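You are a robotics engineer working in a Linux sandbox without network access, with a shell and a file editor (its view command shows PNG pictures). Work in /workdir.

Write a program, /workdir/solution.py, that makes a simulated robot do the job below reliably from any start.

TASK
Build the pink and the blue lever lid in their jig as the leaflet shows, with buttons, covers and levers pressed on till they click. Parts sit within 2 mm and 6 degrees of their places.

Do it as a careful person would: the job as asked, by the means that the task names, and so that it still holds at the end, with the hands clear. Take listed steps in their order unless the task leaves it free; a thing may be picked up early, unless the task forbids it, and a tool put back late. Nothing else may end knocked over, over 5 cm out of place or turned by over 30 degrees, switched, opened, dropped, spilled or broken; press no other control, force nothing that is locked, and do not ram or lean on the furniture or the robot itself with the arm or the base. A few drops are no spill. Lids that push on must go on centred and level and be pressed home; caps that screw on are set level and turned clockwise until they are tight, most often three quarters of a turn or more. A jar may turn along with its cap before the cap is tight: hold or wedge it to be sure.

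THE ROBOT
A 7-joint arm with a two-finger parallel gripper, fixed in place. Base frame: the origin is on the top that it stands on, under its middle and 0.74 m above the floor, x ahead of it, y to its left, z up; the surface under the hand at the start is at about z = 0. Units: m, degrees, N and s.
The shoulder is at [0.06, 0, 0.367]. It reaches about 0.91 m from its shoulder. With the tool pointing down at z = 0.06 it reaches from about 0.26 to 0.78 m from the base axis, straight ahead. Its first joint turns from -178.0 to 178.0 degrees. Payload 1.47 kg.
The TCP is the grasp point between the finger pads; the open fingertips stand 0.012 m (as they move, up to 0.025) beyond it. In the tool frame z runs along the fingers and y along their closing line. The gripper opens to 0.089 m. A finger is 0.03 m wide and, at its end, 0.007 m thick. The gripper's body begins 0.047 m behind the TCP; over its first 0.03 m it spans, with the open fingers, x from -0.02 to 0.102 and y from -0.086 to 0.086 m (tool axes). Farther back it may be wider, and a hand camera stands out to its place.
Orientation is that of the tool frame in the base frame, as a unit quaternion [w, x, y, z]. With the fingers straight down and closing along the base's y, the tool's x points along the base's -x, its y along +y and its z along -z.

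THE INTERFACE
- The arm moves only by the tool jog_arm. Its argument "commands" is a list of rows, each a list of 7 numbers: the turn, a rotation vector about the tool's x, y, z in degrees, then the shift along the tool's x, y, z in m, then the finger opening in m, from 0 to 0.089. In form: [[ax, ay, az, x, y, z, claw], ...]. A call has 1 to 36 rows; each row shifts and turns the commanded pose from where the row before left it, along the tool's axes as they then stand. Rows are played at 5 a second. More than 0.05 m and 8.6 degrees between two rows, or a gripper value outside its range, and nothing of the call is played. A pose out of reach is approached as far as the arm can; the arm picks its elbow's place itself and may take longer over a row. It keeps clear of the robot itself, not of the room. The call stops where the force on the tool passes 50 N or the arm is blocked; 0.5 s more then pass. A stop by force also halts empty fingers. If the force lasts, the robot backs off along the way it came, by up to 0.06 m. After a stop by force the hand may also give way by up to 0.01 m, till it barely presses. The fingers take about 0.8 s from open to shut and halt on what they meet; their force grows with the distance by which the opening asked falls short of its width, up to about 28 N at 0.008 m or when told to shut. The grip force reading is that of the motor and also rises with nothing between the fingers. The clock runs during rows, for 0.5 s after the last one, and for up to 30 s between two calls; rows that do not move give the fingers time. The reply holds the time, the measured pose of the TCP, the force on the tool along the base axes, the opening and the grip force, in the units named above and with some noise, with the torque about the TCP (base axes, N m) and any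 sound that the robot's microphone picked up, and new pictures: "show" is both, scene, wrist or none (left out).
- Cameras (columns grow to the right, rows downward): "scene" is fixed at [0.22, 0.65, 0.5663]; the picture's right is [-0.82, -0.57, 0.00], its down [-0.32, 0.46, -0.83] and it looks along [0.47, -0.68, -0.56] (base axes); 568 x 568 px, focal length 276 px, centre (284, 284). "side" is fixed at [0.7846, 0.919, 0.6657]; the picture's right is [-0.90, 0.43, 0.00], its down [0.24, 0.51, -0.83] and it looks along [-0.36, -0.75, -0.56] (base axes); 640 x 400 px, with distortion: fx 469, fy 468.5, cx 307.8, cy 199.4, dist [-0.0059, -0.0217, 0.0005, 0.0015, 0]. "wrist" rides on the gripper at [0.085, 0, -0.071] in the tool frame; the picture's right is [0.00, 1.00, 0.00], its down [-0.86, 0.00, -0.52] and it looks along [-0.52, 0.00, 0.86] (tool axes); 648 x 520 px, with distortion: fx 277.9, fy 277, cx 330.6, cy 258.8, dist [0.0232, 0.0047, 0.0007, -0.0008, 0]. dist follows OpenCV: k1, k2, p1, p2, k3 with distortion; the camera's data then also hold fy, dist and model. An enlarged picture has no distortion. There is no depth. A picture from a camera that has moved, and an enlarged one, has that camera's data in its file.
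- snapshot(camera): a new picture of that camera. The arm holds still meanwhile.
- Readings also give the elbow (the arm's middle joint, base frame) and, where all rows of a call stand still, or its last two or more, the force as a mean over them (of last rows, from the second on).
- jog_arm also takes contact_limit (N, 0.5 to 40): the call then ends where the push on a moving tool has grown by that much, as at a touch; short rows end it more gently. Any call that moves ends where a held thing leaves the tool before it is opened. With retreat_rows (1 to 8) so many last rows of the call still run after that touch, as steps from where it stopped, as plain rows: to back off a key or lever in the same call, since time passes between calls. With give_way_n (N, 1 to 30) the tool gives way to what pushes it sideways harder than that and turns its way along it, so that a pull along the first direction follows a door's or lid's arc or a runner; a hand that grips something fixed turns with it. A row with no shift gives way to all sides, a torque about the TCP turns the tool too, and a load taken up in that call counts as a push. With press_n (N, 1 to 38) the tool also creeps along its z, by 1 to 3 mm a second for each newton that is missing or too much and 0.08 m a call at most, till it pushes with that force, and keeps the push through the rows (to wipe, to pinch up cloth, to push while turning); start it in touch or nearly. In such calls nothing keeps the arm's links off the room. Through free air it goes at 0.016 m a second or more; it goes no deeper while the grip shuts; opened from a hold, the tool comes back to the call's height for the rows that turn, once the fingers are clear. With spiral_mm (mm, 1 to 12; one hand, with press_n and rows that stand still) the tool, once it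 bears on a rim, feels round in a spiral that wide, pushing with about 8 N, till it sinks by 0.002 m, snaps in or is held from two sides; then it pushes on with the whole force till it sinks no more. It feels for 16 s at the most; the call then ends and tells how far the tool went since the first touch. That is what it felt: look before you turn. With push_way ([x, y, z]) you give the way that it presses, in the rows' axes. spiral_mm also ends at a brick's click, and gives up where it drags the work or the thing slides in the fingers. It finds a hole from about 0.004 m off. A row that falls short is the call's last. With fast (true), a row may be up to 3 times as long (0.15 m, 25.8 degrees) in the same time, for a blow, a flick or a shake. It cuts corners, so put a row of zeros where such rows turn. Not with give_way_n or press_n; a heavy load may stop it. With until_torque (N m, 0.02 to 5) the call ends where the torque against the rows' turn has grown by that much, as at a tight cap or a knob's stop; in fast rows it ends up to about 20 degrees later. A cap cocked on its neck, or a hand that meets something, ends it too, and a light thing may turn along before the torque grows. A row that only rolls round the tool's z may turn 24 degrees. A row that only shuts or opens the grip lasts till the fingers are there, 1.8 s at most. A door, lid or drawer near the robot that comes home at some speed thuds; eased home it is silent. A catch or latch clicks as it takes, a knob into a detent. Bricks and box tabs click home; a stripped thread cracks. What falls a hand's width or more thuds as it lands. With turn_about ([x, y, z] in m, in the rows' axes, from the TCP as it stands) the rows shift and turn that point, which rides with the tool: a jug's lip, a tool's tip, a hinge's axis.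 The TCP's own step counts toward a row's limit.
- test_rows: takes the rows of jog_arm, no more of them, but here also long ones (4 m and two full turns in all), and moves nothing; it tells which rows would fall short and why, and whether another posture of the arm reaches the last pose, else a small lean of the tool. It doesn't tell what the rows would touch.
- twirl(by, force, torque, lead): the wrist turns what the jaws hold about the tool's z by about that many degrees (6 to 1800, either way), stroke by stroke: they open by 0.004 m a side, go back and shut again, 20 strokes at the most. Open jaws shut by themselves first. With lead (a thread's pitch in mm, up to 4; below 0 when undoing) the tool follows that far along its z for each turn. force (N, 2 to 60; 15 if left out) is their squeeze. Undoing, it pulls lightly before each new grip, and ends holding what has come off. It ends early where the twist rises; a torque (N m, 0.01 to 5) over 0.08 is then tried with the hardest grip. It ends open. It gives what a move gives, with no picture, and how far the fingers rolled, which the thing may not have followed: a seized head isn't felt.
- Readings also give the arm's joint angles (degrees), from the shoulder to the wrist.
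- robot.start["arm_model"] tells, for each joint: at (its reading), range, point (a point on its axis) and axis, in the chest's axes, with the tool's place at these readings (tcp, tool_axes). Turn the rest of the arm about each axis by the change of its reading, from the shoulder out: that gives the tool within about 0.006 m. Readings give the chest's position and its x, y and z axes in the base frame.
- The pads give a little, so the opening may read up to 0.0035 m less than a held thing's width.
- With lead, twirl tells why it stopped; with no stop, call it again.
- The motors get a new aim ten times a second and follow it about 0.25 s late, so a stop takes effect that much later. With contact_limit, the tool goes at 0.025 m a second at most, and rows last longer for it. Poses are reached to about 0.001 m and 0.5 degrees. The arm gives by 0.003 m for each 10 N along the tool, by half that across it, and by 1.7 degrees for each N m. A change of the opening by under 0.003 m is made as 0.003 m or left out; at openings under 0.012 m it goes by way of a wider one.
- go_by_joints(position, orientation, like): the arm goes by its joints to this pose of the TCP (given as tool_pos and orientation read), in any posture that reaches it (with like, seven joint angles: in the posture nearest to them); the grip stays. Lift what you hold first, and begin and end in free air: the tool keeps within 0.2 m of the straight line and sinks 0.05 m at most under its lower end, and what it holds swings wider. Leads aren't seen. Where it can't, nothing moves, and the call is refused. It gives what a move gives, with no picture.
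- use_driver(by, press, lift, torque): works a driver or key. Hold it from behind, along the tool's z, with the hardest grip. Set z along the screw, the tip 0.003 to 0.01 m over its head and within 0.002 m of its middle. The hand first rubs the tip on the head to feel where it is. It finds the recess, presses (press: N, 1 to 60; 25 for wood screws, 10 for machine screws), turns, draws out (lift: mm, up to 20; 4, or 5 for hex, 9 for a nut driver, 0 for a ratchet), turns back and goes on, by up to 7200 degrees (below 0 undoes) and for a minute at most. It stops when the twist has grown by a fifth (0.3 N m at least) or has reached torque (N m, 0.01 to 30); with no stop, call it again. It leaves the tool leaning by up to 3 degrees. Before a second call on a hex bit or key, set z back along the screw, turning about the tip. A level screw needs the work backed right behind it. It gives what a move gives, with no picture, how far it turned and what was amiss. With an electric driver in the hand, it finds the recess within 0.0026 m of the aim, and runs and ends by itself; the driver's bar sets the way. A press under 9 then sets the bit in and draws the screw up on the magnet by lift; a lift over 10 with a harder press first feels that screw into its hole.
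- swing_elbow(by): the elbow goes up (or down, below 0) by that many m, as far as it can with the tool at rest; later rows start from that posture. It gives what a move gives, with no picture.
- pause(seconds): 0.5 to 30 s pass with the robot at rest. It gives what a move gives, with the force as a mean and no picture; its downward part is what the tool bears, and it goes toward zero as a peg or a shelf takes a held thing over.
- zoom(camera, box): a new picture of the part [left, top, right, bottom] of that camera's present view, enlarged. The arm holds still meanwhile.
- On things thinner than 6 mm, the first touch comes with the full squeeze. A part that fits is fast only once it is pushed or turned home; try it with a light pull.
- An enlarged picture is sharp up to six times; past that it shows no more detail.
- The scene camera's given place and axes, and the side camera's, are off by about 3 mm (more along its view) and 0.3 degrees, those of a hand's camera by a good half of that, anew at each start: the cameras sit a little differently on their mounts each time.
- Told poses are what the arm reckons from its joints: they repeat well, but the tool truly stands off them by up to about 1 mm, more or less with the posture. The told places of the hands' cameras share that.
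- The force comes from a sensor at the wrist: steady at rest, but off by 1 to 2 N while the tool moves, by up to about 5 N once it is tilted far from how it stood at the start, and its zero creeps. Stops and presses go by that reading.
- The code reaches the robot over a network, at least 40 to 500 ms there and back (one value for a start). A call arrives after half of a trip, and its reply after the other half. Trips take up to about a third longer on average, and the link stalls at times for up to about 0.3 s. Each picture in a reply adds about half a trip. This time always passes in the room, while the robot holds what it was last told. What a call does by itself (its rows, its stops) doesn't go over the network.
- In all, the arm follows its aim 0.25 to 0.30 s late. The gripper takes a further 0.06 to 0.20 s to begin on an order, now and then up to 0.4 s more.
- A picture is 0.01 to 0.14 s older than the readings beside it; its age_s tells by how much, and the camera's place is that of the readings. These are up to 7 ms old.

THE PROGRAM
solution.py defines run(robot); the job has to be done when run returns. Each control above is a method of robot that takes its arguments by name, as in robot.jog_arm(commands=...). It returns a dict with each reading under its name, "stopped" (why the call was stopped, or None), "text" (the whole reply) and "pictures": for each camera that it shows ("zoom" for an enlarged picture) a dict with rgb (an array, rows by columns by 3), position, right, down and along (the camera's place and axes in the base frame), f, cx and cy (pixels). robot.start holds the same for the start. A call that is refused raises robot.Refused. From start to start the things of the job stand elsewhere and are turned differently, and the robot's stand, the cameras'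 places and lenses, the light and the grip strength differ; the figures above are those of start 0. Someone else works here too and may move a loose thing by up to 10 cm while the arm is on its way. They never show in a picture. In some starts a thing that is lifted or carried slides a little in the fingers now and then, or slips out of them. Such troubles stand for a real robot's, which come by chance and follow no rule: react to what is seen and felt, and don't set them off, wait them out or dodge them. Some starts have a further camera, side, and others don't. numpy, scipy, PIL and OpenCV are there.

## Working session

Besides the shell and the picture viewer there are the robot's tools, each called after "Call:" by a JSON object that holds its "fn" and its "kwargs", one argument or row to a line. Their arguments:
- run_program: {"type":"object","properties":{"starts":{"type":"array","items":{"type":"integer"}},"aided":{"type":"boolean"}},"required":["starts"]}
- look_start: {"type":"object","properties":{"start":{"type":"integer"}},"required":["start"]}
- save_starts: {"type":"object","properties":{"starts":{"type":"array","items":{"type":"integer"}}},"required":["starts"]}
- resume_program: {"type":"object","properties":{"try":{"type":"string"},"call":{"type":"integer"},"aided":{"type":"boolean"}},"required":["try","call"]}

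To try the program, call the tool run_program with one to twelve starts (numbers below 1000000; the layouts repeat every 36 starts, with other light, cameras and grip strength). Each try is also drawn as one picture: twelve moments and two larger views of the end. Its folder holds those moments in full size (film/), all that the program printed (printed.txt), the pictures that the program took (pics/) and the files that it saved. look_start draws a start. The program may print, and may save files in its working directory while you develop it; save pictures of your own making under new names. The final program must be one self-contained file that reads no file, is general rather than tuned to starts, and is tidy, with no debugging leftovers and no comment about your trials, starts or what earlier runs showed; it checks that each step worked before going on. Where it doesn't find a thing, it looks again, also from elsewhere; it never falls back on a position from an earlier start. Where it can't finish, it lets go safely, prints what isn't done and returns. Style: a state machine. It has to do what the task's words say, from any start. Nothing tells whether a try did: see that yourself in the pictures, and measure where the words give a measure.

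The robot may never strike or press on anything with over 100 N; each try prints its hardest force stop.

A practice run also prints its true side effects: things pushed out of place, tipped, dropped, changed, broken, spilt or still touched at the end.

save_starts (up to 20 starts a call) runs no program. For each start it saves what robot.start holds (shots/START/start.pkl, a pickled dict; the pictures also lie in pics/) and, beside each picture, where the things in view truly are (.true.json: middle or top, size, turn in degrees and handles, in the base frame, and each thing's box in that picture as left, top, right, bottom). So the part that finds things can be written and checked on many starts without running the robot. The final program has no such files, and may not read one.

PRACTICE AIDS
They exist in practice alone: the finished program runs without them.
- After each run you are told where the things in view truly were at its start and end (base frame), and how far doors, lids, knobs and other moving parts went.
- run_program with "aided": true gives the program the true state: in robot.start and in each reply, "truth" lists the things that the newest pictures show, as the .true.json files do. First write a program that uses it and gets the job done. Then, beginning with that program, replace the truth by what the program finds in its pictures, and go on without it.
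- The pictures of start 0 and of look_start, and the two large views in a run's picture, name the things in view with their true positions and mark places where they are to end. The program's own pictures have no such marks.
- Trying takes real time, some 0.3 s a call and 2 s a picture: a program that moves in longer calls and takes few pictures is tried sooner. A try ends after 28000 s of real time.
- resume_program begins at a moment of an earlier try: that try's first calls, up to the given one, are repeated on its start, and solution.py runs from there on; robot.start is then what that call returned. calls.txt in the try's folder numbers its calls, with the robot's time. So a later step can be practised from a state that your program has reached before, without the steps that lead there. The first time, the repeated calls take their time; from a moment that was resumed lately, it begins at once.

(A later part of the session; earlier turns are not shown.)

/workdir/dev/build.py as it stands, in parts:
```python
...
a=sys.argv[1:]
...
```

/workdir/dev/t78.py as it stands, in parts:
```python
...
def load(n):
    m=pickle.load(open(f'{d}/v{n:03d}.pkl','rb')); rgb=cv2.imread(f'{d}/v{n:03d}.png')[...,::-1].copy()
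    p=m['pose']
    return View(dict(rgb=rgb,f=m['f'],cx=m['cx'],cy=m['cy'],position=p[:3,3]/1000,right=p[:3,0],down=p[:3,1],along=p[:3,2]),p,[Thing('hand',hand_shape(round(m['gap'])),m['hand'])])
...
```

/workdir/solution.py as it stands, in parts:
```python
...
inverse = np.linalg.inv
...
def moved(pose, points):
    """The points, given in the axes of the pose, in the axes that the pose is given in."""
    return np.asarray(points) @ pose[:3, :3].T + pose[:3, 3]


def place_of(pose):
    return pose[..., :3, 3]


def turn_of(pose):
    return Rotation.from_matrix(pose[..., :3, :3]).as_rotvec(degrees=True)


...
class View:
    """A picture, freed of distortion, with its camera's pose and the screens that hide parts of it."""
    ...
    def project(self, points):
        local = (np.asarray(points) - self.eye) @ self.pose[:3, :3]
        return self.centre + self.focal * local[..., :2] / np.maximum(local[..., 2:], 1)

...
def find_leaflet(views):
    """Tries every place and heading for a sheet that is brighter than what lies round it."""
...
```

View /tmp/a.png

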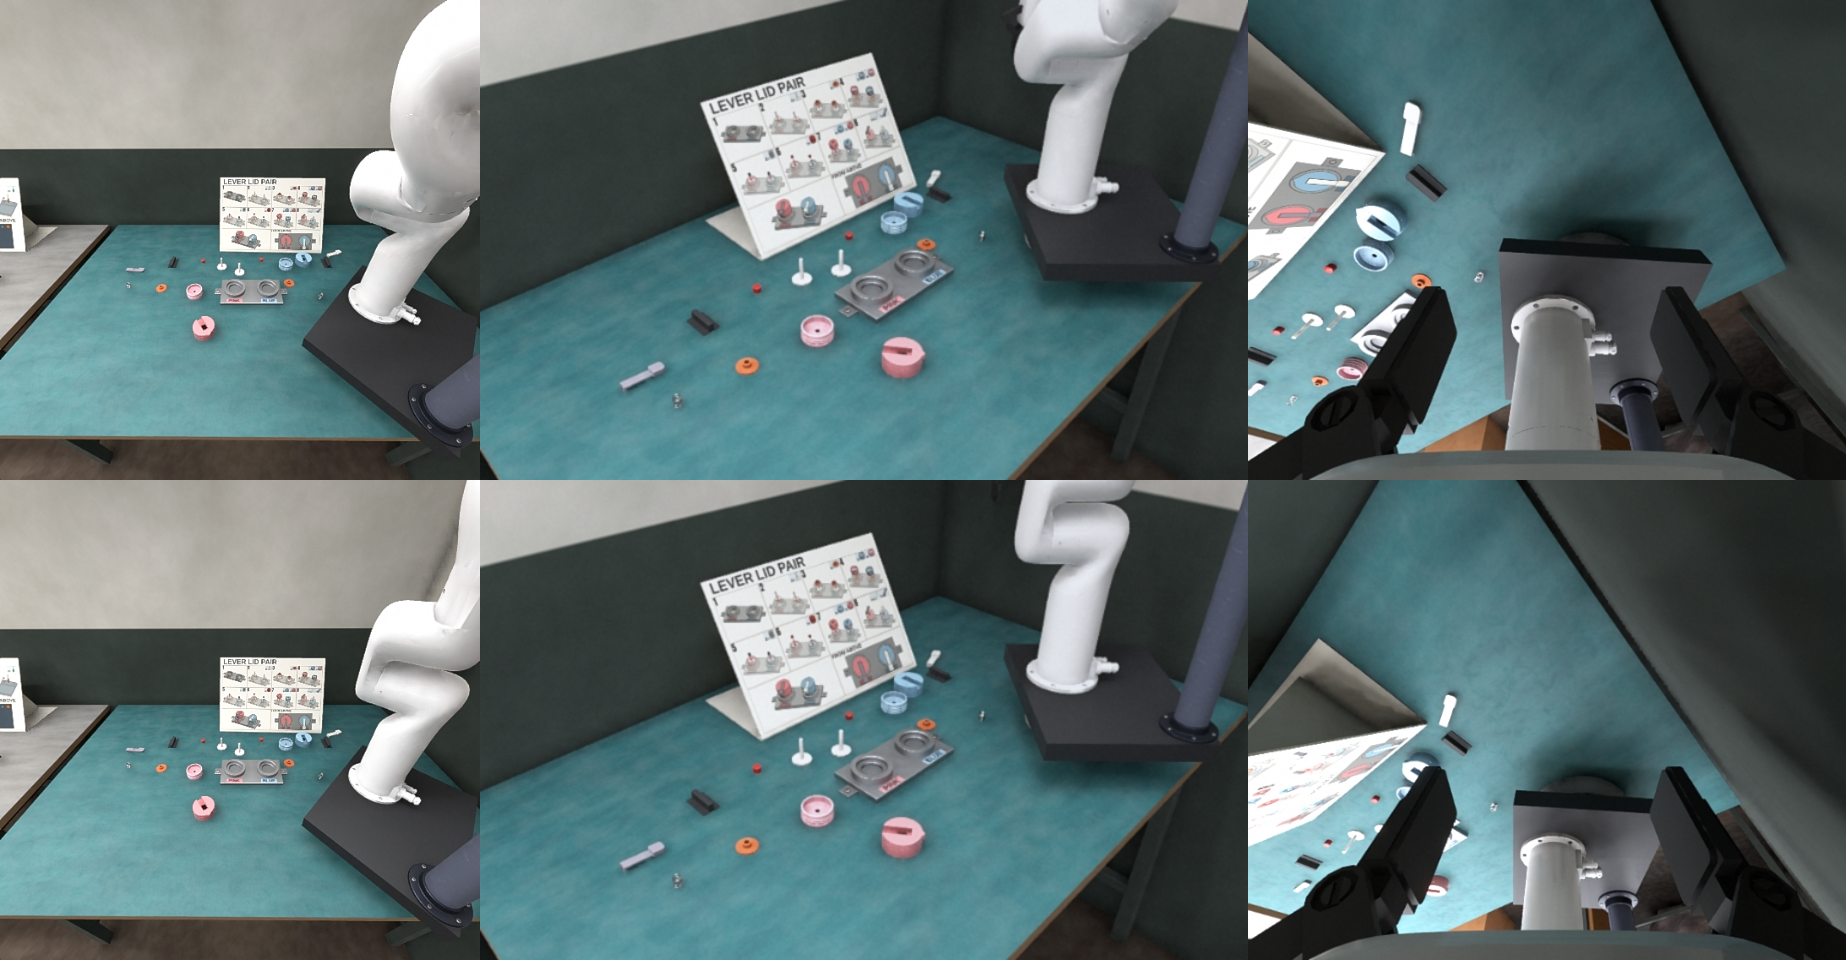

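```bash
cd /workdir/dev; grep -n -i "wall\|BENCH\|TABLE" src/*.py | cut -c1-220; cat src/i_job.py
```

```text
src/a_geometry.py:108:        wall = np.hypot(points[..., 0] - self.axis[0], points[..., 1]) - np.interp(z, self.heights, self.radii)
src/a_geometry.py:109:        return np.maximum(wall, np.maximum(self.heights[0] - z, z - self.heights[1]))
src/a_geometry.py:119:        """The two lines along which the wall turns away from the eye."""
src/b_things.py:37:WALLS = Shape([box((-900, 900), (-300, -105), (0, 1200)), box((-900, -650), (-105, 1200), (0, 1200)),
src/b_things.py:39:BENCH = box((-620, 620), (-85, 660), (-10, 10))
src/b_things.py:40:MID_BENCH = box((-540, 540), (-20, 560), (-10, 10))
src/b_things.py:41:TABLE = Shape([box((-1500, 1500), (-1500, 1500), (-100, 0))])
src/b_things.py:49:    """A kind of thing: its colours, and the turns from upright in which it can lie on the bench."""
src/c_vision.py:4:BENCH_TONES = np.array([-0.35, 0, 0.01])  # the bench top's redness and blueness in a picture without a colour cast
src/c_vision.py:62:    def bench_scale(self):
src/c_vision.py:89:    def bench_casts(self):
src/c_vision.py:90:        """The colour cast that the bench top shows, in a list that is empty if too little of it is in view."""
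src/c_vision.py:93:        return [(np.median(self.tones[top], 0) - BENCH_TONES) * (1, 0, 1)] if top.mean() > 0.25 else []
src/c_vision.py:105:        """How each pixel's tones differ from those of the green bench top round it."""
src/c_vision.py:118:        """How surely each pixel shows something on the bench top, from 0 to 1; slits and bores count as covered."""
src/c_vision.py:122:        covered = cv2.morphologyEx(covered, cv2.MORPH_CLOSE, disc(1.2 * self.bench_scale))
src/c_vision.py:124:        return np.maximum(covered, ((stats[:, 4] < 90 * self.bench_scale ** 2)[labels]) & (labels > 0))
src/c_vision.py:128:        """A view that shows no other edges than those against the bench top."""
src/c_vision.py:140:        brush = disc(2 * self.bench_scale)
src/e_finding.py:29:    """The pose in which the shape, turned so, lies on the bench with its middle over the place."""
src/e_finding.py:42:    """The part of a view round one spot that is not bench top, at about a pixel to the millimetre."""
src/e_finding.py:45:        self.view, self.bench = view, clear
src/e_finding.py:101:            fits = coil_fits(self.view, moved(match.pose, SPRING.middle), self.bench)
src/e_finding.py:129:def coil_fits(view, place, bench):
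src/e_finding.py:135:    wire = np.float32(view.contrasts[..., 0] + 0.3 * view.contrasts[..., 1].clip(0)) * bench
src/e_finding.py:175:def bench_pixels(view, screens, bench):
src/e_finding.py:176:    """The pixels that look at the bench top past the screens, and not too flatly."""
src/e_finding.py:178:    on_bench = BENCH.distance(moved(inverse(bench), places)) < 0
src/e_finding.py:180:    hidden = cv2.dilate(np.uint8(view.silhouette([*view.screens, *screens], 1.5)), disc(1.5 * view.bench_scale))
src/e_finding.py:181:    return on_bench & steep & (hidden == 0)
src/e_finding.py:186:    scale = view.bench_scale
src/e_finding.py:236:def fit_spring(spring, views, screens, bench):
src/e_finding.py:238:    fits = [coil_fits(view, spring.middle, bench_pixels(view, screens, bench)) for view in views]
src/e_finding.py:244:    """How a lever lies: on any of its faces, flat on the bench or else propped up on something."""
src/e_finding.py:316:    """How bright and creamy a pale thing looks against the bench."""
src/f_moving.py:12:    """The things that are known to be there: those that stay, and those that lie loose on the bench."""
src/f_moving.py:15:        self.table = Thing("table", TABLE, SAME, 0)
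src/f_moving.py:17:        self.fixed = [self.table, self.stand, Thing("pole", POLE, frame((-100, 163, 0)), 5)]
src/f_moving.py:24:        return [thing for thing in self.fixed if thing not in but and thing.name not in ("table", "walls")]
src/f_moving.py:139:        self.casts = [np.zeros(3), *self.plain.bench_casts()]
src/f_moving.py:152:        self.casts += view.bench_casts()
src/g_scouting.py:8:    """Looks over the bench and keeps the room's list of loose things up to date."""
src/g_scouting.py:17:        self.safe_spots = self.spots[MID_BENCH.distance(moved(inverse(leaflet.pose), self.spots)) < 0]
src/g_scouting.py:35:        With nothing to be found, it looks till it has covered the bench.
src/g_scouting.py:64:        """Goes to a near outlook that shows as much as may be of the part against the bench."""
src/g_scouting.py:68:            shown = view.shows(points, self.room.screens()) & (BENCH.distance(behind) < 0)
src/g_scouting.py:81:        if found.seen * view.bench_scale > 300 and found.support > 0.55:
src/g_scouting.py:84:        clear = bench_pixels(view, screens, leaflet.pose)
src/g_scouting.py:148:        """Whether the view shows bare bench where the thing was."""
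src/h_holding.py:24:# those with the camera just over the bench. Each has a turn of the closing lines, the hand's leans and the part's
src/h_holding.py:131:        but = [part, self.room.table, *but]
src/h_holding.py:226:        aim, but, used = self.pilot.arm.aim, [self.room.table], []
src/i_job.py:3:# The heights are those of the part's origin over the bench: where it sits in the end, where it is looked at in the
src/i_job.py:130:    def find_bench(self):
src/i_job.py:131:        """Finds the leaflet, which stands at the back of the bench."""
src/i_job.py:137:        self.room.fixed += [leaflet, Thing("walls", WALLS, found.pose, 10)]
src/i_job.py:145:        return self.find_bench
src/i_job.py:256:        if touched and self.shunned and 1.5 < short < 6:  # early once more: the bench is higher than the arm reckons
src/i_job.py:280:        """Stands the held part on a free spot of the bench, from where it can be taken in a better way."""
src/i_job.py:535:    job.run(job.find_bench)
# --------------------------------------------------------------------- job

# The heights are those of the part's origin over the bench: where it sits in the end, where it is looked at in the
# hand, where it is still free, the most that counts as in, and the lowest that the hand takes it. The part is lined up
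# with its base, and tried with one shift after another. A part that clicks is pressed at a point of its top.
Stage = namedtuple("Stage", "part base seat hover free inside lowest force shifts pressed_at")
ROUND_ABOUT = [0 * X, 0 * X, *1.2 * compass(np.arange(0, 720, 144))]
SIDE_TO_SIDE = [(x, y, 0) for y in (0.2, 0.2, 0.6, -0.2, 0.9, -0.5) for x in (-1.1, -0.4)]
STAGES = (Stage("valve", "jig", 12, 42, 30, 15.5, 9, 6, ROUND_ABOUT, None),
          Stage("seal", "valve", 16.3, 72, 62, 22, 14, 10, ROUND_ABOUT, None),
          Stage("stopper", "jig", 20, 72, 62, 23, 17, 6, ROUND_ABOUT, None),
          Stage("spring", "stopper", 33.3, 72, 64, 45, 39, 4, ROUND_ABOUT[:2], None),
          Stage("button", "stopper", 50, 72, 62, 54, 47, 5, ROUND_ABOUT, (0, 0, 11)),
          Stage("cover", "stopper", 38.5, 72, 52, 42, 36, 6, ROUND_ABOUT, (0, 0, 26.8)),
          Stage("lever", "cover", 61.2, 84, 74, 63.8, 59, 2, SIDE_TO_SIDE, (27, 0, 3.6)))
HOOK = np.array([31, 0, -3])
FULCRUM = np.array([20, 0, 0.4])  # where the lever lies on the button
TOPPLED = [frame((-19, 0, -17), Z * turn) @ turned(Y, -tilt) for turn in (-20, 0, 20) for tilt in (55, 70)]
NESTS = {"pink": 55, "blue": -55}
LEVER_SHIFT = -20.1


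class Job:
    """The state machine. Each state does its share and gives the next state, or raises a Trouble."""
    PATIENCE = 7

    def __init__(self, robot):
        self.robot = robot
        self.arm, self.room = Arm(robot), Room()
        self.pilot, self.eye = Pilot(self.arm, self.room), Eye(robot, self.arm)
        self.planner = Planner(self.pilot)
        self.pictures = list(robot.start["pictures"].values())
        self.steps = list(product(STAGES, NESTS))
        self.built = {colour: {} for colour in NESTS}
        self.scout = self.jig = self.part = self.hold = self.last_place = None
        self.is_needed = self.direct = False
        self.troubles = self.attempts = self.set_downs = self.presses = self.clicks_before = 0
        self.shunned = []

    def run(self, state):
        while state:
            note('STATE', state.__name__, *((self.stage.part, self.colour) if self.steps else ()), '%.0f s' % (_tm.time() - _T0), 'call', self.robot.n)  #dbg
            snap(self, state)  #dbg
            try:
                state = state()
            except Exception as trouble:
                print(f"{self.step_name}: {trouble}")
                note('TROUBLE', trouble, '' if isinstance(trouble, Trouble) else __import__('traceback').format_exc())  #dbg
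                self.troubles += 1
                state = self.recover if self.troubles < self.PATIENCE else self.give_up

    # What the present step is about

    @property
    def stage(self):
        return self.steps[0][0]

    @property
    def colour(self):
        return self.steps[0][1]

    @property
    def step_name(self):
        if self.last_place is None:
            return "first look"
        return f"{self.stage.part} of the {self.colour} lid" if self.steps else "last look"

    @property
    def base(self):
        return self.built[self.colour].get(self.stage.base, self.jig)

    def nest(self, colour):
        """The nest's x is the way of the cover's pointer, away from the labels."""
        return self.jig.pose @ frame(X * NESTS[colour], Z * -90)

    def skew(self, pose, colour):
        """By how much a cover or lever is turned in its nest."""
        return wrapped(heading_of(pose[:3, 0]) - heading_of(self.nest(colour)[:3, 0]))

    def seat(self):
        """Where the part belongs."""
        nest = self.nest(self.colour)
        place = place_of(nest if self.base is self.jig else self.base.pose) * (1, 1, 0) + Z * self.stage.seat
        if self.stage.part == "lever":
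            return frame(place, Z * heading_of(self.base.pose[:3, 0])) @ frame(X * LEVER_SHIFT)
        return frame(place, Z * heading_of(nest[:3, 0]))

    def lookalikes(self):
        """The loose things of the kind and colour that the present step needs."""
        parts = self.room.named(self.stage.part)
        return [part for part in parts if part.colour == self.colour or part.colour not in NESTS]

    def candidates(self):
        """The well seen parts that would do for the present step. The pink lid has the darker lever."""
        parts = [part for part in self.lookalikes() if part.weight > SURE]
        if self.stage.part == "lever":
            wanted = 2 if self.colour == "pink" else 1
            parts = sorted(parts, key=lambda lever: -lever.weight)[:wanted]
            return [min(parts, key=lambda lever: np.mean(lever.tints))] if len(parts) == wanted else []
        return sorted(parts, key=lambda part: norm(part.middle - self.jig.middle))

    def glimpsed(self):
        """The likeliest of the badly seen things that might do for the present step, or None."""
        parts = [part for part in self.lookalikes() if part.weight <= SURE]
        return max(parts, key=lambda part: part.weight, default=None)

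    def neighbour(self):
        """Another well seen part right beside the place where the needed one last was, or None."""
        reach = KINDS[self.stage.part].shape.radius
        near = [thing for thing in self.room.loose if thing.name in GRIPS and thing.weight > SURE
                and norm(thing.middle - self.last_place) < thing.shape.radius + reach]
        return next((thing for thing in near if thing not in self.lookalikes()), None)

    def goal(self):
        """The part's pose at the end of the hand's way; from there it drops to its seat."""
        return raised(self.seat(), max(0, self.stage.lowest - self.stage.seat))

    def is_holding(self):
        return self.pilot.load is not None and self.arm.gap > 1

    def holds_well(self):
        return self.is_holding() and -2 < self.hold.grip.width - self.arm.gap < self.hold.grip.give

    def check_grip(self):
        if not self.holds_well():
            raise Trouble("it slipped out of the fingers")

    # Getting to know the room

    def find_bench(self):
        """Finds the leaflet, which stands at the back of the bench."""
        found = find_leaflet([View(picture) for picture in self.pictures])
        note('leaflet', show(found.pose), found.support)  #dbg
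        if found.support < 0.3 - 0.03 * self.troubles:
            raise Trouble("the leaflet is nowhere to be seen")
        leaflet = Thing("leaflet", LEAFLET, found.pose, 8)
        self.room.fixed += [leaflet, Thing("walls", WALLS, found.pose, 10)]
        self.scout = Scout(self.pilot, self.eye, leaflet)
        return self.find_jig

    def look_about(self):
        """Turns the hand on the spot and takes new pictures."""
        self.pilot.cross(np.r_[self.arm.joints[:6], (0, 70, -70)[self.troubles % 3]])
        self.pictures = [self.robot.snapshot(camera=name)["pictures"][name] for name in self.robot.start["pictures"]]
        return self.find_bench

    def look_down(self, jig, spin):
        """A view of the jig from above with this spin of the hand, or None."""
        azimuth = heading_of(jig.middle - PIVOT)
        over = frame(jig.middle + 170 * Z) @ hand_turn(azimuth + spin - 90, 0) @ frame(-20 * X)
        poses = [frame(out * compass(azimuth)) @ over for out in (0, 25, 50, -25)]
        if any(is_roomy(pose) and self.pilot.try_travel(pose, OPEN) for pose in poses):
            return self.eye.look(np.vstack([jig.corners + 8 * CUBE[:, None], jig.corners[None] + 30 * Z]))
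        return None

    def views_of(self, jig):
        """Views of the jig from several sides."""
        side = np.sign(spin_of(self.arm.aim)) or 1
        views = [view for spin in (110, 0, -110) if (view := self.look_down(jig, side * spin))]
        if len(views) < 2:
            raise Trouble("there is no place to look at the jig from")
        return views

    def find_jig(self):
        """Finds the jig, and from looks at it from several sides also how the camera sits on the hand."""
        self.room.loose = []
        if not self.scout.search(lambda: self.room.named("jig"), self.scout.spots.mean(0)):
            raise Trouble("the jig is nowhere to be seen")
        jig = max(self.room.loose, key=lambda thing: thing.weight)
        views = self.views_of(jig)
        pose = max((jig.pose, jig.pose @ frame(10 * Y, 180 * Z)), key=lambda pose: label_contrast(pose, views))
        mounts = [view.pose for view in views]
        found = fit(JIG, pose, views, (4, 4, 0, 0, 0, 2), mount_spread=(2, 2, 3, 0.25, 0.25, 0.25))
        note('jig', show(found.pose), found.support, label_contrast(found.pose, views), show(inverse(mounts[0]) @ views[0].pose))  #dbg
        if found.support < 0.3 or label_contrast(found.pose, views) < 0.1:
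            raise Trouble("that is not the jig")
        self.eye.mount = self.eye.mount @ inverse(mounts[0]) @ views[0].pose
        self.jig = Thing("jig", JIG, found.pose, 0.8)
        self.room.fixed.append(self.jig)
        self.room.loose, self.scout.kinds = [], list(KINDS.values())
< truncated lines 241-312 >
... self.arm, self.hold, self.part
        self.pilot.travel(backed(hold.pose, HOVER), hold.opening)
        touched = arm.feel(hold.pose, 5, 6)
        short = norm(place_of(arm.pose - hold.pose))
        if touched and self.shunned and 1.5 < short < 6:  # early once more: the bench is higher than the arm reckons
            hold = hold._replace(pose=raised(hold.pose, short + 1.5))
            arm.go(hold.pose)
        elif short > (1.5 if touched else 3):
            self.shunned.append(hold.pose @ turned(Z, 180))
            arm.go(backed(arm.aim, HOVER))
            raise Trouble("the fingers met something on their way down")
        arm.grip(0)
        held = inverse(arm.pose) @ hold.pose @ hold.held
        self.pilot.load = replace(part, pose=frame(Y * (hold.held - held)[1, 3]) @ held, examined=False, perched=False)
        note('grasped', arm.gap, show(inverse(hold.pose) @ arm.pose))  #dbg
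        if not self.holds_well():
            self.pilot.load = None
            arm.grip(hold.opening)
            arm.go(backed(arm.aim, HOVER))
            raise Trouble("the fingers did not close on it")
        self.room.loose.remove(part)
        self.attempts = 0
        if not arm.go(backed(hold.pose, HOVER)):
            raise Trouble(f"a move ended early ({arm.stopped})")
        self.check_grip()
        return self.carry if self.direct else self.set_down

    def set_down(self):
        """Stands the held part on a free spot of the bench, from where it can be taken in a better way."""
        arm, load, width = self.arm, self.pilot.load, self.hold.grip.width
        spots = self.scout.safe_spots
        if self.is_needed:
            pose = self.planner.resting(load, width, spots, self.goal())
            self.last_place = place_of(pose)
        else:
            pose = self.planner.resting(load, width, spots[norm(spots - self.last_place, axis=1) > 120], None)
        self.pilot.travel(backed(pose, 40))
        arm.feel(backed(pose, -2), 3, 6)
        if not self.is_holding():
            raise Trouble("it slipped out of the fingers")
        arm.grip(max(width, arm.gap) + 12)
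        load.pose, self.pilot.load = arm.pose @ load.pose, None
        self.room.loose.append(load)
        arm.go(backed(arm.aim, HOVER))
        if arm.aim[2, 0] < -0.3:  # the camera is too low for a good look
            self.scout.visit(load)
        self.scout.examine(load)
        self.set_downs += 1
        if self.set_downs > 6:
            raise Trouble("it cannot be taken in a way that leads to its seat")
        return self.choose

    # Building it in

    def carry(self):
        """Brings the part over its seat; the lever to one side of it, where it does not hide the cover."""
        load = self.pilot.load
        seat = self.planner.placing(load.name, load.pose, self.goal())
        if seat is None:
            return self.set_down
        hover = raised(seat @ inverse(load.pose), self.stage.hover - seat[2, 3])
        inward = -np.sign(NESTS[self.colour]) * self.jig.pose[:3, 0]
        poses = [frame(inward * aside) @ hover for aside in ((44, -44, 0) if load.name == "lever" else (0,))]
        if not any(is_roomy(pose) and self.pilot.try_travel(pose) for pose in poses):
            self.pilot.travel(hover)
        return self.line_up

    def line_up(self):
        """Measures the held part and its base in one picture."""
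        arm, load, base = self.arm, self.pilot.load, self.base
        held = replace(load, pose=arm.pose @ load.pose)
        nest = place_of(self.seat()) * (1, 1, 0) + 33 * compass(np.arange(0, 360, 30))
        around = (held.corners + 4 * CUBE[:, None]).reshape(-1, 3)
        under = base.corners if base.name == "cover" else np.vstack([nest + 20 * Z, nest + Z * self.stage.seat])
        view = self.eye.look(np.vstack([around, under]))
        self.check_grip()
        found = fit_held(held, view, arm.pose, self.hold.grip.centre)
        note('held', (moved(inverse(arm.pose) @ found.pose, self.hold.grip.centre) - moved(load.pose, self.hold.grip.centre)).round(1), turn_of(inverse(arm.pose) @ found.pose @ inverse(load.pose)), '%.2f' % found.support)  #dbg
        if found.support < 0.17:
            raise Trouble("it has shifted in the fingers")
        held.pose, load.pose = found.pose, inverse(arm.pose) @ found.pose
        if load.name == "cover" and pointed(held, view) is not held.pose:
            load.pose = load.pose @ turned(Z, 180)
            raise Trouble("it is held back to front")
        turn = 2.5 * (base.name == "cover")
        seen = fit(base.shape, base.pose, [view], (0.8, 0.8, 0, 0, 0, turn), [held, *self.room.screens(base)])
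        note('base', base.name, (place_of(seen.pose) - place_of(base.pose)).round(1), turn_of(inverse(base.pose) @ seen.pose), '%.2f' % seen.support)  #dbg
        if seen.support > 0.25:
            base.pose = seen.pose
        return self.insert

    def insert(self):
        """Lowers the part by feel. Where it stalls on a rim, it is lined up anew and tried a little to the side."""
        arm, stage, load = self.arm, self.stage, self.pilot.load
        seat = self.seat() @ frame(stage.shifts[self.attempts])
        if KINDS[load.name].is_round:
            held = arm.pose @ load.pose
            seat = frame(place_of(seat), swing(held[:3, 2], Z)) @ frame(turn=turn_of(held))
        lead, tip = (HOOK, frame(HOOK, 8 * Y) @ frame(-HOOK)) if load.name == "lever" else (0 * Z, SAME)
        start = raised(seat @ tip @ inverse(load.pose), stage.free - stage.seat)
        self.clicks_before = arm.clicks
        if not arm.go(start):
            raise Trouble(f"a move ended early ({arm.stopped})")
        arm.centre(start, 0.4, moved(load.pose, lead))
        if load.name == "lever":
            self.hook_in(load.pose @ inverse(tip) @ inverse(load.pose))
        else:
            self.push_in()
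        note('insert', self.attempts, 'height %.1f' % self.height(), 'off', show(inverse(self.seat()) @ arm.pose @ load.pose))  #dbg
        self.check_grip()
        if self.height() < stage.inside:
            return self.straighten if load.name == "lever" else self.release
        arm.go(raised(arm.aim, stage.hover - self.height()))
        self.attempts += 1
        if self.attempts == len(stage.shifts):
            raise Trouble("it does not go in")
        return self.carry

    def height(self, point=(0, 0, 0)):
        """How high this point of the held part is."""
        return moved(self.arm.pose @ self.pilot.load.pose, point)[2]

    def lower(self, height, point=(0, 0, 0)):
        self.arm.feel(raised(self.arm.aim, height - self.height(point)), self.stage.force)

    def push_in(self):
        stage = self.stage
        self.lower(stage.lowest)
        if self.height() > stage.inside and stage.part != "spring":
            note('rub at %.1f' % self.height())  #dbg
            self.arm.rub(2, 1.2)
            self.lower(stage.lowest)

    def hook_in(self, levelling):
        """Dips the tipped lever's hook into the slot. Laid level from there, the lever turns the slot into line."""
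        hooked = self.stage.seat + HOOK[2] + 1
        self.lower(hooked, HOOK)
        note('hook at %.1f' % (self.height(HOOK) - hooked), (moved(inverse(self.seat()) @ self.arm.pose @ self.pilot.load.pose, HOOK) - HOOK).round(1))  #dbg
        if self.height(HOOK) < hooked + 3.5:
            self.arm.feel(self.arm.aim @ levelling, 6, 2)
            self.lower(self.stage.lowest)

    def straighten(self):
        """Turns a cover that has come askew back into line, by the lever that lies in its slot."""
        arm, cover = self.arm, self.base
        axis, turn = place_of(cover.pose), self.skew(cover.pose, self.colour)
        if abs(turn) > 1.5:
            arm.feel(frame(axis, -turn * Z) @ frame(-axis) @ arm.aim, 10, 2)
            cover.pose = frame(axis, Z * heading_of((arm.pose @ self.pilot.load.pose)[:3, 0]))
            note('straightened', turn, self.skew(cover.pose, self.colour), arm.stopped, arm.force)  #dbg
        return self.lean_back

    def lean_back(self):
        """Eases the lever forward and lowers its heavy end. Let go when level, it rocks and may topple out."""
        arm, held = self.arm, self.pilot.load.pose
        ahead = arm.aim @ held @ frame(X * (-0.3 - (inverse(self.seat()) @ arm.pose @ held)[0, 3]))
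        poses = [ahead @ frame(FULCRUM, -tilt * Y) @ frame(-FULCRUM) @ inverse(held) for tilt in (7, 5, 3, 0)]
        arm.feel(next((pose for pose in poses if stretch(pose) > 215), poses[-1]), 2, 2)
        note('leaned', show(inverse(self.seat()) @ arm.pose @ held), stretch(arm.pose))  #dbg
        return self.release

    def release(self):
        self.arm.grip(self.hold.grip.width + 7)
        self.pilot.load = None
        self.arm.go(raised(self.arm.aim, 50))
        return self.verify

    def verify(self):
        """Sees whether the part sits in its place."""
        stage, seat, kind = self.stage, self.seat(), KINDS[self.stage.part]
        self.part = Thing(kind.name, kind.shape, seat, 0.8)
        self.last_place = self.part.middle
        view = self.eye.look(self.part.corners + 12 * CUBE[:, None])
        spread = (1, 1, 0.5, 0.5, 4 if kind.name == "lever" else 0.5, 0 if kind.is_round else 2)
        found = fit(kind.shape, seat, [view], spread, self.room.screens(), axes=seat)
        note('seated', show(inverse(seat) @ found.pose), '%.2f %d' % found[1:])  #dbg
        if found.support < (0.36 if kind.name == "lever" else 0.15):  # the empty slot has edges like the lever's
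            raise Trouble("it is not in its place")
        self.part.pose = frame(place_of(found.pose) * (1, 1, 0) + Z * stage.seat, Z * heading_of(found.pose[:3, 0]))
        self.built[self.colour][kind.name] = self.part
        self.room.fixed.append(self.part)
        return self.press if stage.pressed_at and self.arm.clicks == self.clicks_before else self.next_step

    def press(self):
        """Presses with the shut fingers, harder and harder, till the part clicks; each time a little elsewhere."""
        arm, part = self.arm, self.part
        touch = self.planner.pressing(part, self.stage.pressed_at + 1.5 * ROUND_ABOUT[1 + self.presses % 6])
        self.pilot.travel(raised(touch, 20), 0)
        arm.centre(touch, 0.8)
        idle = arm.force
        arm.feel(raised(arm.aim, -26), 3)
        most = min(35 + 4 * self.presses, 45)
        self.presses += 1
        for _ in range(18):
            push = arm.force - idle
            step = frame((0.12 * push[0], 0.12 * push[1], -1.3))  # giving way to the side keeps the push straight
            if arm.clicks > self.clicks_before or push[2] > most or not arm.play([step @ arm.aim]):
                break
        note('pressed', arm.clicks - self.clicks_before, 'force %.1f' % (arm.force[2] - idle[2]), show(inverse(touch) @ arm.pose)[:3])  #dbg
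        arm.go(raised(touch, 35))
        if arm.clicks == self.clicks_before:
            raise Trouble("it did not click")
        return self.next_step

    def next_step(self):
        self.steps.pop(0)
        self.troubles = self.set_downs = self.presses = 0
        self.shunned = []
        return self.choose if self.steps else self.finish

    # Ending, and getting out of trouble

    def finish(self):
        """Draws the hand clear and looks whether covers and levers still are as they belong."""
        self.pilot.travel(raised(self.arm.aim, 60), OPEN)
        spin = np.clip(spin_of(self.arm.aim), -110, 110)
        views = [view for turn in (spin, spin - 70 * (np.sign(spin) or 1)) if (view := self.look_down(self.jig, turn))]
        amiss = []
        for colour, name in product(NESTS, ("cover", "lever")):
            part = self.built[colour][name]
            found = fit(part.shape, part.pose, views, (1, 1, 0, 0, 0, 2), self.room.screens(part))
            note('last', colour, name, show(inverse(self.nest(colour)) @ found.pose), '%.2f' % found.support)  #dbg
            if found.support < 0.15 or abs(self.skew(found.pose, colour)) > 6:
                amiss.append(f"{name} of the {colour} lid")
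        print("Not seen in its place: " + ", ".join(amiss) if amiss else "Both lids are built.")

    def recover(self):
        """Finds out how things stand and goes on from there."""
        arm = self.arm
        arm.rest()
        if self.jig is None:
            return self.find_jig if self.scout else self.look_about
        if self.last_place is None:
            return self.survey
        if not self.steps:
            return self.finish
        if self.stage.part in self.built[self.colour]:
            self.pilot.travel(raised(arm.aim, 20), OPEN)
            self.room.fixed.remove(self.built[self.colour].pop(self.stage.part))
            return self.verify
        if self.is_holding():
            return self.set_down
        slipped, self.pilot.load = self.pilot.load, None
        if slipped:
            self.last_place = place_of(arm.pose)
        elif self.hold:
            self.shunned.append(self.hold.pose)
        by_jig = JIG.distance(moved(inverse(self.jig.pose), self.last_place * (1, 1, 0))) < (70 if slipped else 30)
        if by_jig and self.part not in self.room.loose or self.troubles >= 2 and (by_jig or not self.candidates()):
            return self.search_jig
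        return self.choose

    def search_jig(self):
        """Looks whether the part has fallen onto the jig, or even into its seat."""
        views, kind = self.views_of(self.jig), KINDS[self.stage.part]
        known = [self.jig, *(part for lid in self.built.values() for part in lid.values()),
                 *(thing for thing in self.room.loose if thing.weight > SURE and thing is not self.part)]
        colour = self.colour if self.colour in kind.colours else kind.colours[0]
        part = find_perched(kind, colour, views, self.jig, known,
                            [self.seat() @ pose for pose in TOPPLED] if kind.name == "lever" else [])
        if part is None:
            return self.choose
        upright = kind.name == "spring" or tilt_of(part.pose) < 10
        if upright and kind.is_round and norm(part.middle - moved(self.seat(), kind.shape.middle)) < 4:
            self.clicks_before = self.arm.clicks
            return self.verify
        part.tints = [tint_of(view, part) for view in views]
        self.room.loose = [part, *(thing for thing in self.room.loose if not thing.overlaps(part))]
        return self.choose

    def give_up(self):
        """Puts down what the hand holds, draws the hand clear and tells what is left."""
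        try:
            if self.is_holding():
                self.set_down()
            self.pilot.travel(raised(self.arm.aim, 60))
        except Exception as trouble:
            print(f"Letting go: {trouble}")
        print("Not done:", ", ".join(f"{stage.part} of the {colour} lid" for stage, colour in self.steps))


def run(robot):
    job = Job(robot)
    job.run(job.find_bench)
```

```bash
cd /workdir/dev; sed -n 25,46p src/b_things.py; python3 build.py >/dev/null; cp /workdir/solution.py /tmp/sol_dbg.py; cp final_092.py /workdir/solution.py; cat > /tmp/w.py <<'EOF'
import sys, json, numpy as np, cv2, importlib.util
spec=importlib.util.spec_from_file_location('s','/workdir/dev/final_092.py'); s=importlib.util.module_from_spec(spec); spec.loader.exec_module(s)
def pic(path):
    d=json.load(open(path+'.json')); d['rgb']=cv2.imread(path+'.png')[...,::-1].copy(); return d
pics=[pic('/workdir/runs/092_start192/pics/000_'+c) for c in ('scene','side','wrist')]
found=s.find_leaflet([s.View(p) for p in pics])
print(s.place_of(found.pose), s.turn_of(found.pose), found.support)
L=found.pose
for tcp in ([89,-399,324],[76,-229,300],[0,0,0]):
    print(s.moved(s.inverse(L),np.array(tcp,float)))
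v=s.View(pic('/workdir/runs/093_start192/pics/087_wrist'))
im=cv2.imread('/workdir/runs/093_start192/pics/087_wrist.png')
im=np.uint8(255*(im/255.)**0.55)
for x in (-650,-620,620,650):
    pts=s.moved(L,np.array([[x,y,0] for y in range(-105,700,10)],float))
    for p in v.project(pts):
        if np.isfinite(p).all() and abs(p).max()<2000: cv2.circle(im,tuple(int(q) for q in p),1,(0,0,255) if abs(x)==650 else (0,255,255),-1)
pts=s.moved(L,np.array([[x,-105,0] for x in range(-650,650,10)],float))
for p in v.project(pts):
    if np.isfinite(p).all() and abs(p).max()<2000: cv2.circle(im,tuple(int(q) for q in p),1,(0,0,255),-1)
cv2.imwrite('/tmp/a.png',cv2.resize(im,None,fx=2,fy=2))
EOF
python3 /tmp/w.py
```

```text
               box((-31, -28), (-7.6, 7.6), (18, 28), cut=True), Round(9, 14, 18, cut=True),
               Round(22.4, 0, 14, cut=True), Round(26.7, 0, 4.6, 26, cut=True)], 2)
SLOT_ENDS = Shape([box((-40, 40), (-7, 7), (17, 28)), box((-12, 12), (-8, 8), (16, 29), cut=True)])
LEVER = Shape([box((-12.5, 33), (-7, 7), (0.4, 3.6)), box((29.2, 33), (-7, 7), (-5, 0.4)),
               Prism([(-12.5, -8.9), (-12.5, 8.9), (-28.4, 8.9), (-31.5, 7.6), (-32.8, 4.5), (-32.8, -4.5),
                      (-31.5, -7.6), (-28.4, -8.9)], 0.7, 8.5)])
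SPRING = Shape([Round(5.8, 0, 15.7), Round(4.7, 0, 15.7, cut=True)], 0.8)
TURNS = np.linspace(0, 6, 150)
COIL = 5.1 * compass(360 * TURNS) + np.outer(np.interp(TURNS, (0, 1, 5, 6), (0.4, 1.65, 14.55, 15.8)), Z)
REST = Shape([box((-24.7, 24.7), (-15.5, 15.5), (0, 4)), box((-24.7, 24.7), (-4.7, 4.7), (4, 17.5))], 2)
LEAFLET = Shape([Prism([(-56, 264), (92, 0), (95, 0), (-54, 266)], -210, 210, frame(turn=np.full(3, 120 / np.sqrt(3)))),
                 box((-210, 210), (-97, 93), (0, 2))], 10)
WALLS = Shape([box((-900, 900), (-300, -105), (0, 1200)), box((-900, -650), (-105, 1200), (0, 1200)),
               box((650, 900), (-105, 1200), (0, 1200))])
BENCH = box((-620, 620), (-85, 660), (-10, 10))
MID_BENCH = box((-540, 540), (-20, 560), (-10, 10))
TABLE = Shape([box((-1500, 1500), (-1500, 1500), (-100, 0))])
POLE = Shape([Round(32, 100, 1000)], 10)
STAND = Shape([box((-138, 139), (-131, 217), (69, 103)), Round(110, 0, 69), Round(63, 103, 290, x=60),
               Round(100, 290, 440, x=60)], 10)


[ 517.32305808 -144.65013156    0.        ] [ 0.          0.         43.34513087] 0.5618520333646089
[-486.07393408  109.02581465  324.        ]
[-378.84141736  241.57839801  300.        ]
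[-276.92744488  460.28034637    0.        ]
```

View /tmp/a.png

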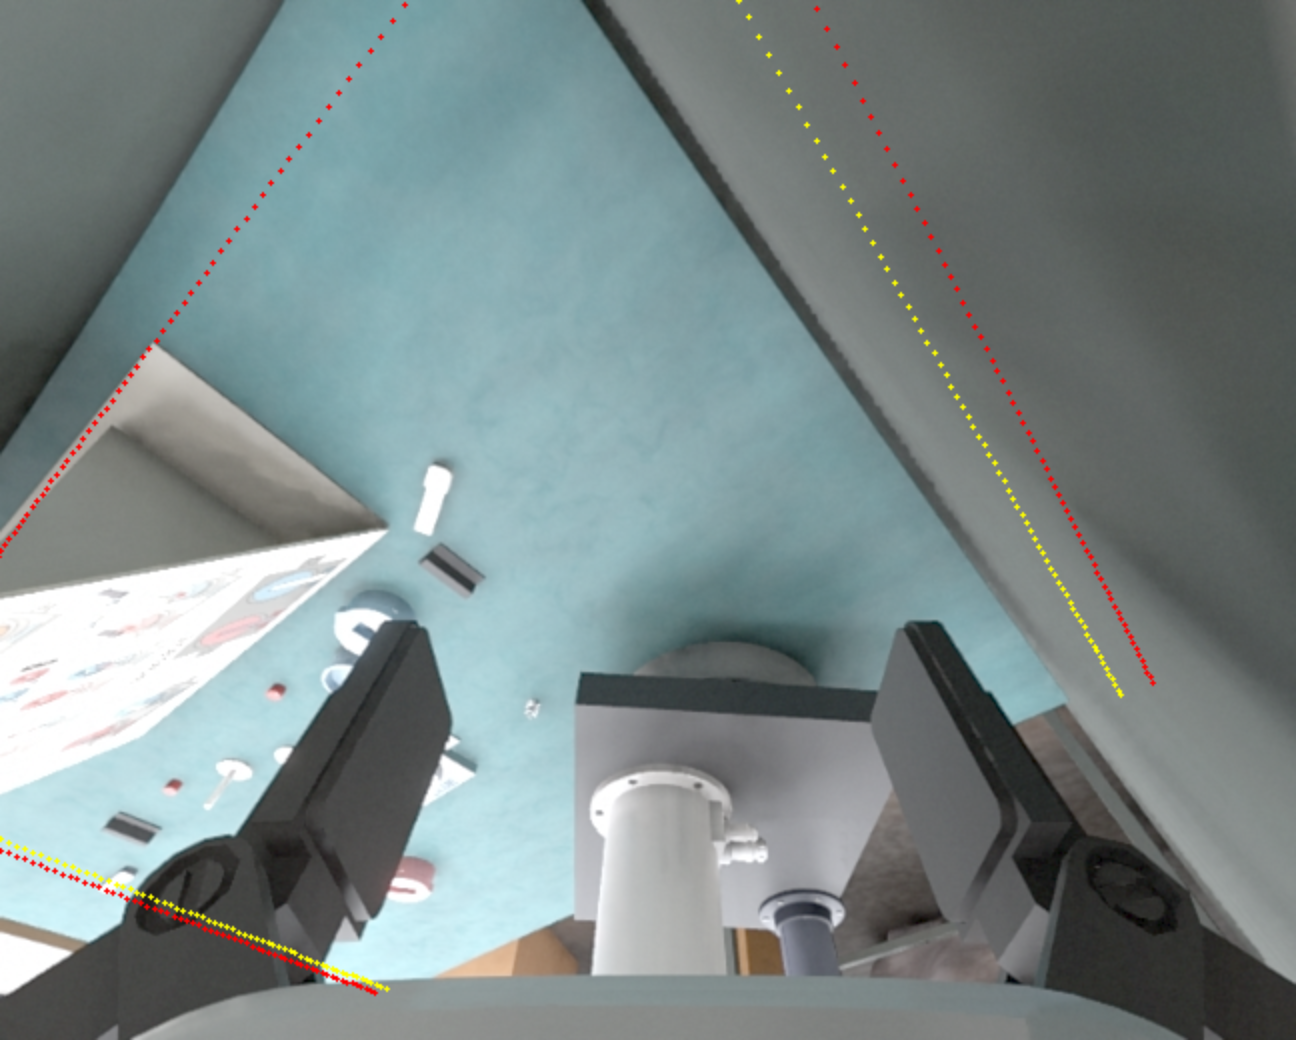

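```bash
cd /workdir; ls shots | sort -n | tr '\n' ' '; echo; ls shots/0 shots/0/pics; cat dev/src/c_vision.py | sed -n 1,150p; grep -n "def find_leaflet" -A32 dev/src/e_finding.py
```

```text
0 1 2 3 4 5 6 7 8 9 10 11 12 13 14 15 16 17 5000 5001 5002 5003 5004 5005 5006 5007 5008 5009 5010 5011 5012 5013 5014 5015 5016 5017 5018 5019 
shots/0:
pics
start.pkl

shots/0/pics:
000_scene.json
000_scene.png
000_scene.true.json
000_side.json
000_side.png
000_side.true.json
000_wrist.json
000_wrist.png
000_wrist.true.json
# ---------------------------------------------------------------- pictures

CUBE = np.array(list(product((-1, 1), repeat=3)))
BENCH_TONES = np.array([-0.35, 0, 0.01])  # the bench top's redness and blueness in a picture without a colour cast


def painted(outlines, size):
    mask = np.zeros(tuple(size[::-1]), np.uint8)
    for outline in outlines:
        cv2.fillConvexPoly(mask, np.int32(outline.clip(-6e4, 6e4) * 8), 1, shift=3)
    return mask


def disc(radius):
    return cv2.getStructuringElement(cv2.MORPH_ELLIPSE, (2 * round(min(radius, 20)) + 1,) * 2)


def tones_of(rgb):
    """Each pixel's redness, brightness and blueness, as logarithms."""
    red, green, blue = np.log(cv2.GaussianBlur(np.float32(rgb), (0, 0), 1) + 10).transpose(2, 0, 1)
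    return np.dstack([red - green, green, blue - green])


class View:
    """A picture, freed of distortion, with its camera's pose and the screens that hide parts of it."""

    def __init__(self, picture, pose=None, screens=()):
        self.rgb = np.ascontiguousarray(picture["rgb"], np.uint8)
        self.size = np.array(self.rgb.shape[1::-1])
        self.focal = picture["f"]
        self.centre = np.array([picture["cx"], picture["cy"]]) - 0.5
        if "dist" in picture:
            ideal = np.array([[self.focal, 0, self.centre[0]], [0, self.focal, self.centre[1]], [0, 0, 1]])
            lens = ideal * np.diag([0, picture["fy"] / self.focal - 1, 0]) + ideal
            self.rgb = cv2.undistort(self.rgb, lens, np.array(picture["dist"]), None, ideal)
        if pose is None:
            axes = np.column_stack([picture["right"], picture["down"], picture["along"]])
            pose = frame(np.array(picture["position"]) * 1000, Rotation.from_matrix(axes).as_rotvec(degrees=True))
        self.pose = pose
        self.screens = list(screens)
        self.cast = np.zeros(3)

    @property
    def eye(self):
        return place_of(self.pose)

    def project(self, points):
        local = (np.asarray(points) - self.eye) @ self.pose[:3, :3]
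        return self.centre + self.focal * local[..., :2] / np.maximum(local[..., 2:], 1)

    def on_level(self, pixels, height):
        """Where the rays through the pixels meet a level plane."""
        flat = (np.asarray(pixels) - self.centre) / self.focal
        rays = np.concatenate([flat, np.ones_like(flat[..., :1])], -1) @ self.pose[:3, :3].T
        return self.eye + rays * (height - self.eye[2]) / np.minimum(rays[..., 2:], -0.05)

    def scale(self, points):
        """Pixels to the millimetre at the points."""
        return self.focal / np.maximum((np.asarray(points) - self.eye) @ self.pose[:3, 2], 1)

    @property
    def bench_scale(self):
        return self.scale(self.on_level(self.size / 2, 0))

    def frames(self, points):
        pixels = self.project(points)
        return ((pixels > 3) & (pixels < self.size - 4)).all(-1)

    def shows(self, points, screens=()):
        """Which points lie in the picture and behind none of the screens."""
        shown = self.frames(points)
        for screen in [*self.screens, *screens]:
            back = inverse(screen.pose)
            shown[shown] = ~screen.shape.hides(moved(back, points[shown]), moved(back, self.eye))
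        return shown

    @cached_property
    def slopes(self):
        """The colours' slopes along the rows and along the columns, in units of the picture's grain."""
        smooth = cv2.GaussianBlur(self.rgb.astype(np.float32), (0, 0), 1.0)
        across, down = (cv2.Sobel(smooth, -1, *order, scale=1 / 8) for order in ((1, 0), (0, 1)))
        grain = 1.0 + 1.5 * np.median(norm(across[::4, ::4], axis=-1))
        return across / grain, down / grain

    @cached_property
    def tones(self):
        return tones_of(self.rgb)

    def bench_casts(self):
        """The colour cast that the bench top shows, in a list that is empty if too little of it is in view."""
        red, bright, blue = self.tones.transpose(2, 0, 1)
        top = (red < -0.1) & (red + blue < -0.05) & (bright > 3.6)
        return [(np.median(self.tones[top], 0) - BENCH_TONES) * (1, 0, 1)] if top.mean() > 0.25 else []

    @cached_property
    def hues(self):
        """The pixels' redness and blueness, freed of the colour cast. Glare stays white."""
        balanced = self.rgb * np.exp(self.cast.max() - self.cast)
        glare = self.rgb.max(-1) > 250
        balanced[glare] = np.minimum(balanced[glare], 255)
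        return tones_of(balanced).transpose(2, 0, 1)[::2]

    @cached_property
    def contrasts(self):
        """How each pixel's tones differ from those of the green bench top round it."""
        red, blue = self.hues
        green = (red < -0.22) & (red + blue < -0.18)
        usual = np.median(blue[green]) if green.any() else 0
        top = cv2.erode(np.uint8(green & (cv2.blur(blue, (5, 5)) < usual + 0.05)), np.ones((7, 7)))
        sums = cv2.resize(np.dstack([self.tones, np.ones_like(red)]) * top[..., None], None, fx=0.125, fy=0.125,
                          interpolation=cv2.INTER_AREA)
        near, far = (cv2.GaussianBlur(sums, (0, 0), reach) for reach in (2.5, 12))
        sums = near + 0.01 * far + 1e-5 * sums.mean((0, 1))
        return self.tones - cv2.resize(sums[..., :3] / (sums[..., 3:] + 1e-12), tuple(self.size))

    @cached_property
    def covered(self):
        """How surely each pixel shows something on the bench top, from 0 to 1; slits and bores count as covered."""
        red, bright, blue = self.contrasts.transpose(2, 0, 1)
        strangeness = np.maximum(red + 0.8 * blue.clip(0) + 0.3 * (bright - 0.15).clip(0), 2.4 * cv2.blur(blue, (3, 3)))
        covered = np.clip(strangeness / 0.16 - 0.5, 0, 1)
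        covered = cv2.morphologyEx(covered, cv2.MORPH_CLOSE, disc(1.2 * self.bench_scale))
        _, labels, stats, _ = cv2.connectedComponentsWithStats(np.uint8(covered < 0.7))
        return np.maximum(covered, ((stats[:, 4] < 90 * self.bench_scale ** 2)[labels]) & (labels > 0))

    @cached_property
    def stencil(self):
        """A view that shows no other edges than those against the bench top."""
        cx, cy = self.centre + 0.5
        picture = {"rgb": np.dstack([60 * self.covered] * 3), "f": self.focal, "cx": cx, "cy": cy}
        return View(picture, self.pose, self.screens)

    @cached_property
    def colours(self):
        """For each colour's name the pixels that may have it. Glare turns any colour white."""
        red, blue = self.hues
        bright = self.contrasts[..., 1]
        plain = (red > -0.13) & (red < 0.18) & (abs(blue) < 0.18)
        glare = 0.7 * (plain & (bright > 0.5))
        brush = disc(2 * self.bench_scale)
        glints = cv2.dilate(cv2.morphologyEx(bright, cv2.MORPH_TOPHAT, brush), brush)
        return {"pale": plain * np.clip(1 + 2 * bright, 0, 1), "black": plain * np.clip(-8 * bright, 0, 1),
                "grey": 1.0 * (red < 0.18), "wire": (red < 0.18) * np.clip(8 * glints - 0.6, 0, 1),
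                "orange": 1.0 * ((red > 0.2) & (blue < -0.15)),
                "red": np.maximum((red > 0.35) & (blue > -0.22), 0.5 * (red > 0.12)),
                "pink": np.maximum((red > 0.1) & (red < 0.75) & (blue > -0.15), glare),
                "blue": np.maximum((red < -0.03) & (blue - red > 0.12), glare)}

    def outlines(self, shape, pose, grow=0):
        """Convex polygons that make up the silhouette of the shape, grown by so much."""
3:def find_leaflet(views):
4-    """Tries every place and heading for a sheet that is brighter than what lies round it."""
5-    up = unit(np.array([0, -149, 266]))
6-    corners = [Y * 95 + X * x + up * s for x, s in ((-210, 0), (210, 0), (210, 305), (-210, 305))]
7-    border = strokes(zip(corners, np.roll(corners, -1, 0)), 50)
8-    outward = 16 * np.cross(border[:, 3:], np.cross(X, up))
9-    grid = np.array(list(product(range(-300, 900, 20), range(-800, 800, 20), [0])))
10-    places = grid[abs(norm(grid - PIVOT, axis=1) - 580) < 280]
11-    headings = np.arange(0, 360, 5)
12-    scores = np.zeros((len(headings), len(places)))
13-    for view in views:
14-        bright = cv2.blur(cv2.morphologyEx(view.rgb.min(-1), cv2.MORPH_CLOSE, np.ones((3, 3))), (3, 3)) / np.float32(80)
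15-        for row, heading in zip(scores, headings):
16-            facing = (view.eye - places) @ compass(heading + 90) > 0
17-            probes = places[facing, None] + moved(turned(Z, heading), border[:, :3] + [outward, -outward])[:, None]
18-            if facing.any():
19-                outer, inner = (cv2.remap(bright, view.project(side).astype(np.float32), None, cv2.INTER_LINEAR,
20-                                          borderValue=np.nan) for side in probes)
21-                row[facing] += np.nan_to_num(np.clip(inner - outer, -1, 1)).mean(1)
22-    row, column = np.unravel_index(scores.argmax(), scores.shape)
23-    away = (PIVOT - places[column]) @ compass(headings[row] + 90) < 0
24-    pose = frame(places[column], Z * (headings[row] + 180 * away))
25-    return fit(LEAFLET, pose, views, (12, 12, 0, 0, 0, 3))
26-
27-
28-def lying(shape, turn, heading, place):
29-    """The pose in which the shape, turned so, lies on the bench with its middle over the place."""
30-    pose = turned(Z, heading) @ frame(turn=turn)
31-    return frame([*(place - moved(pose, shape.middle))[:2], -moved(pose, shape.corners)[:, 2].min()]) @ pose
32-
33-
34-def end_for_end(shape, pose):
35-    return pose @ frame(2 * shape.middle * Z, 180 * X)
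```

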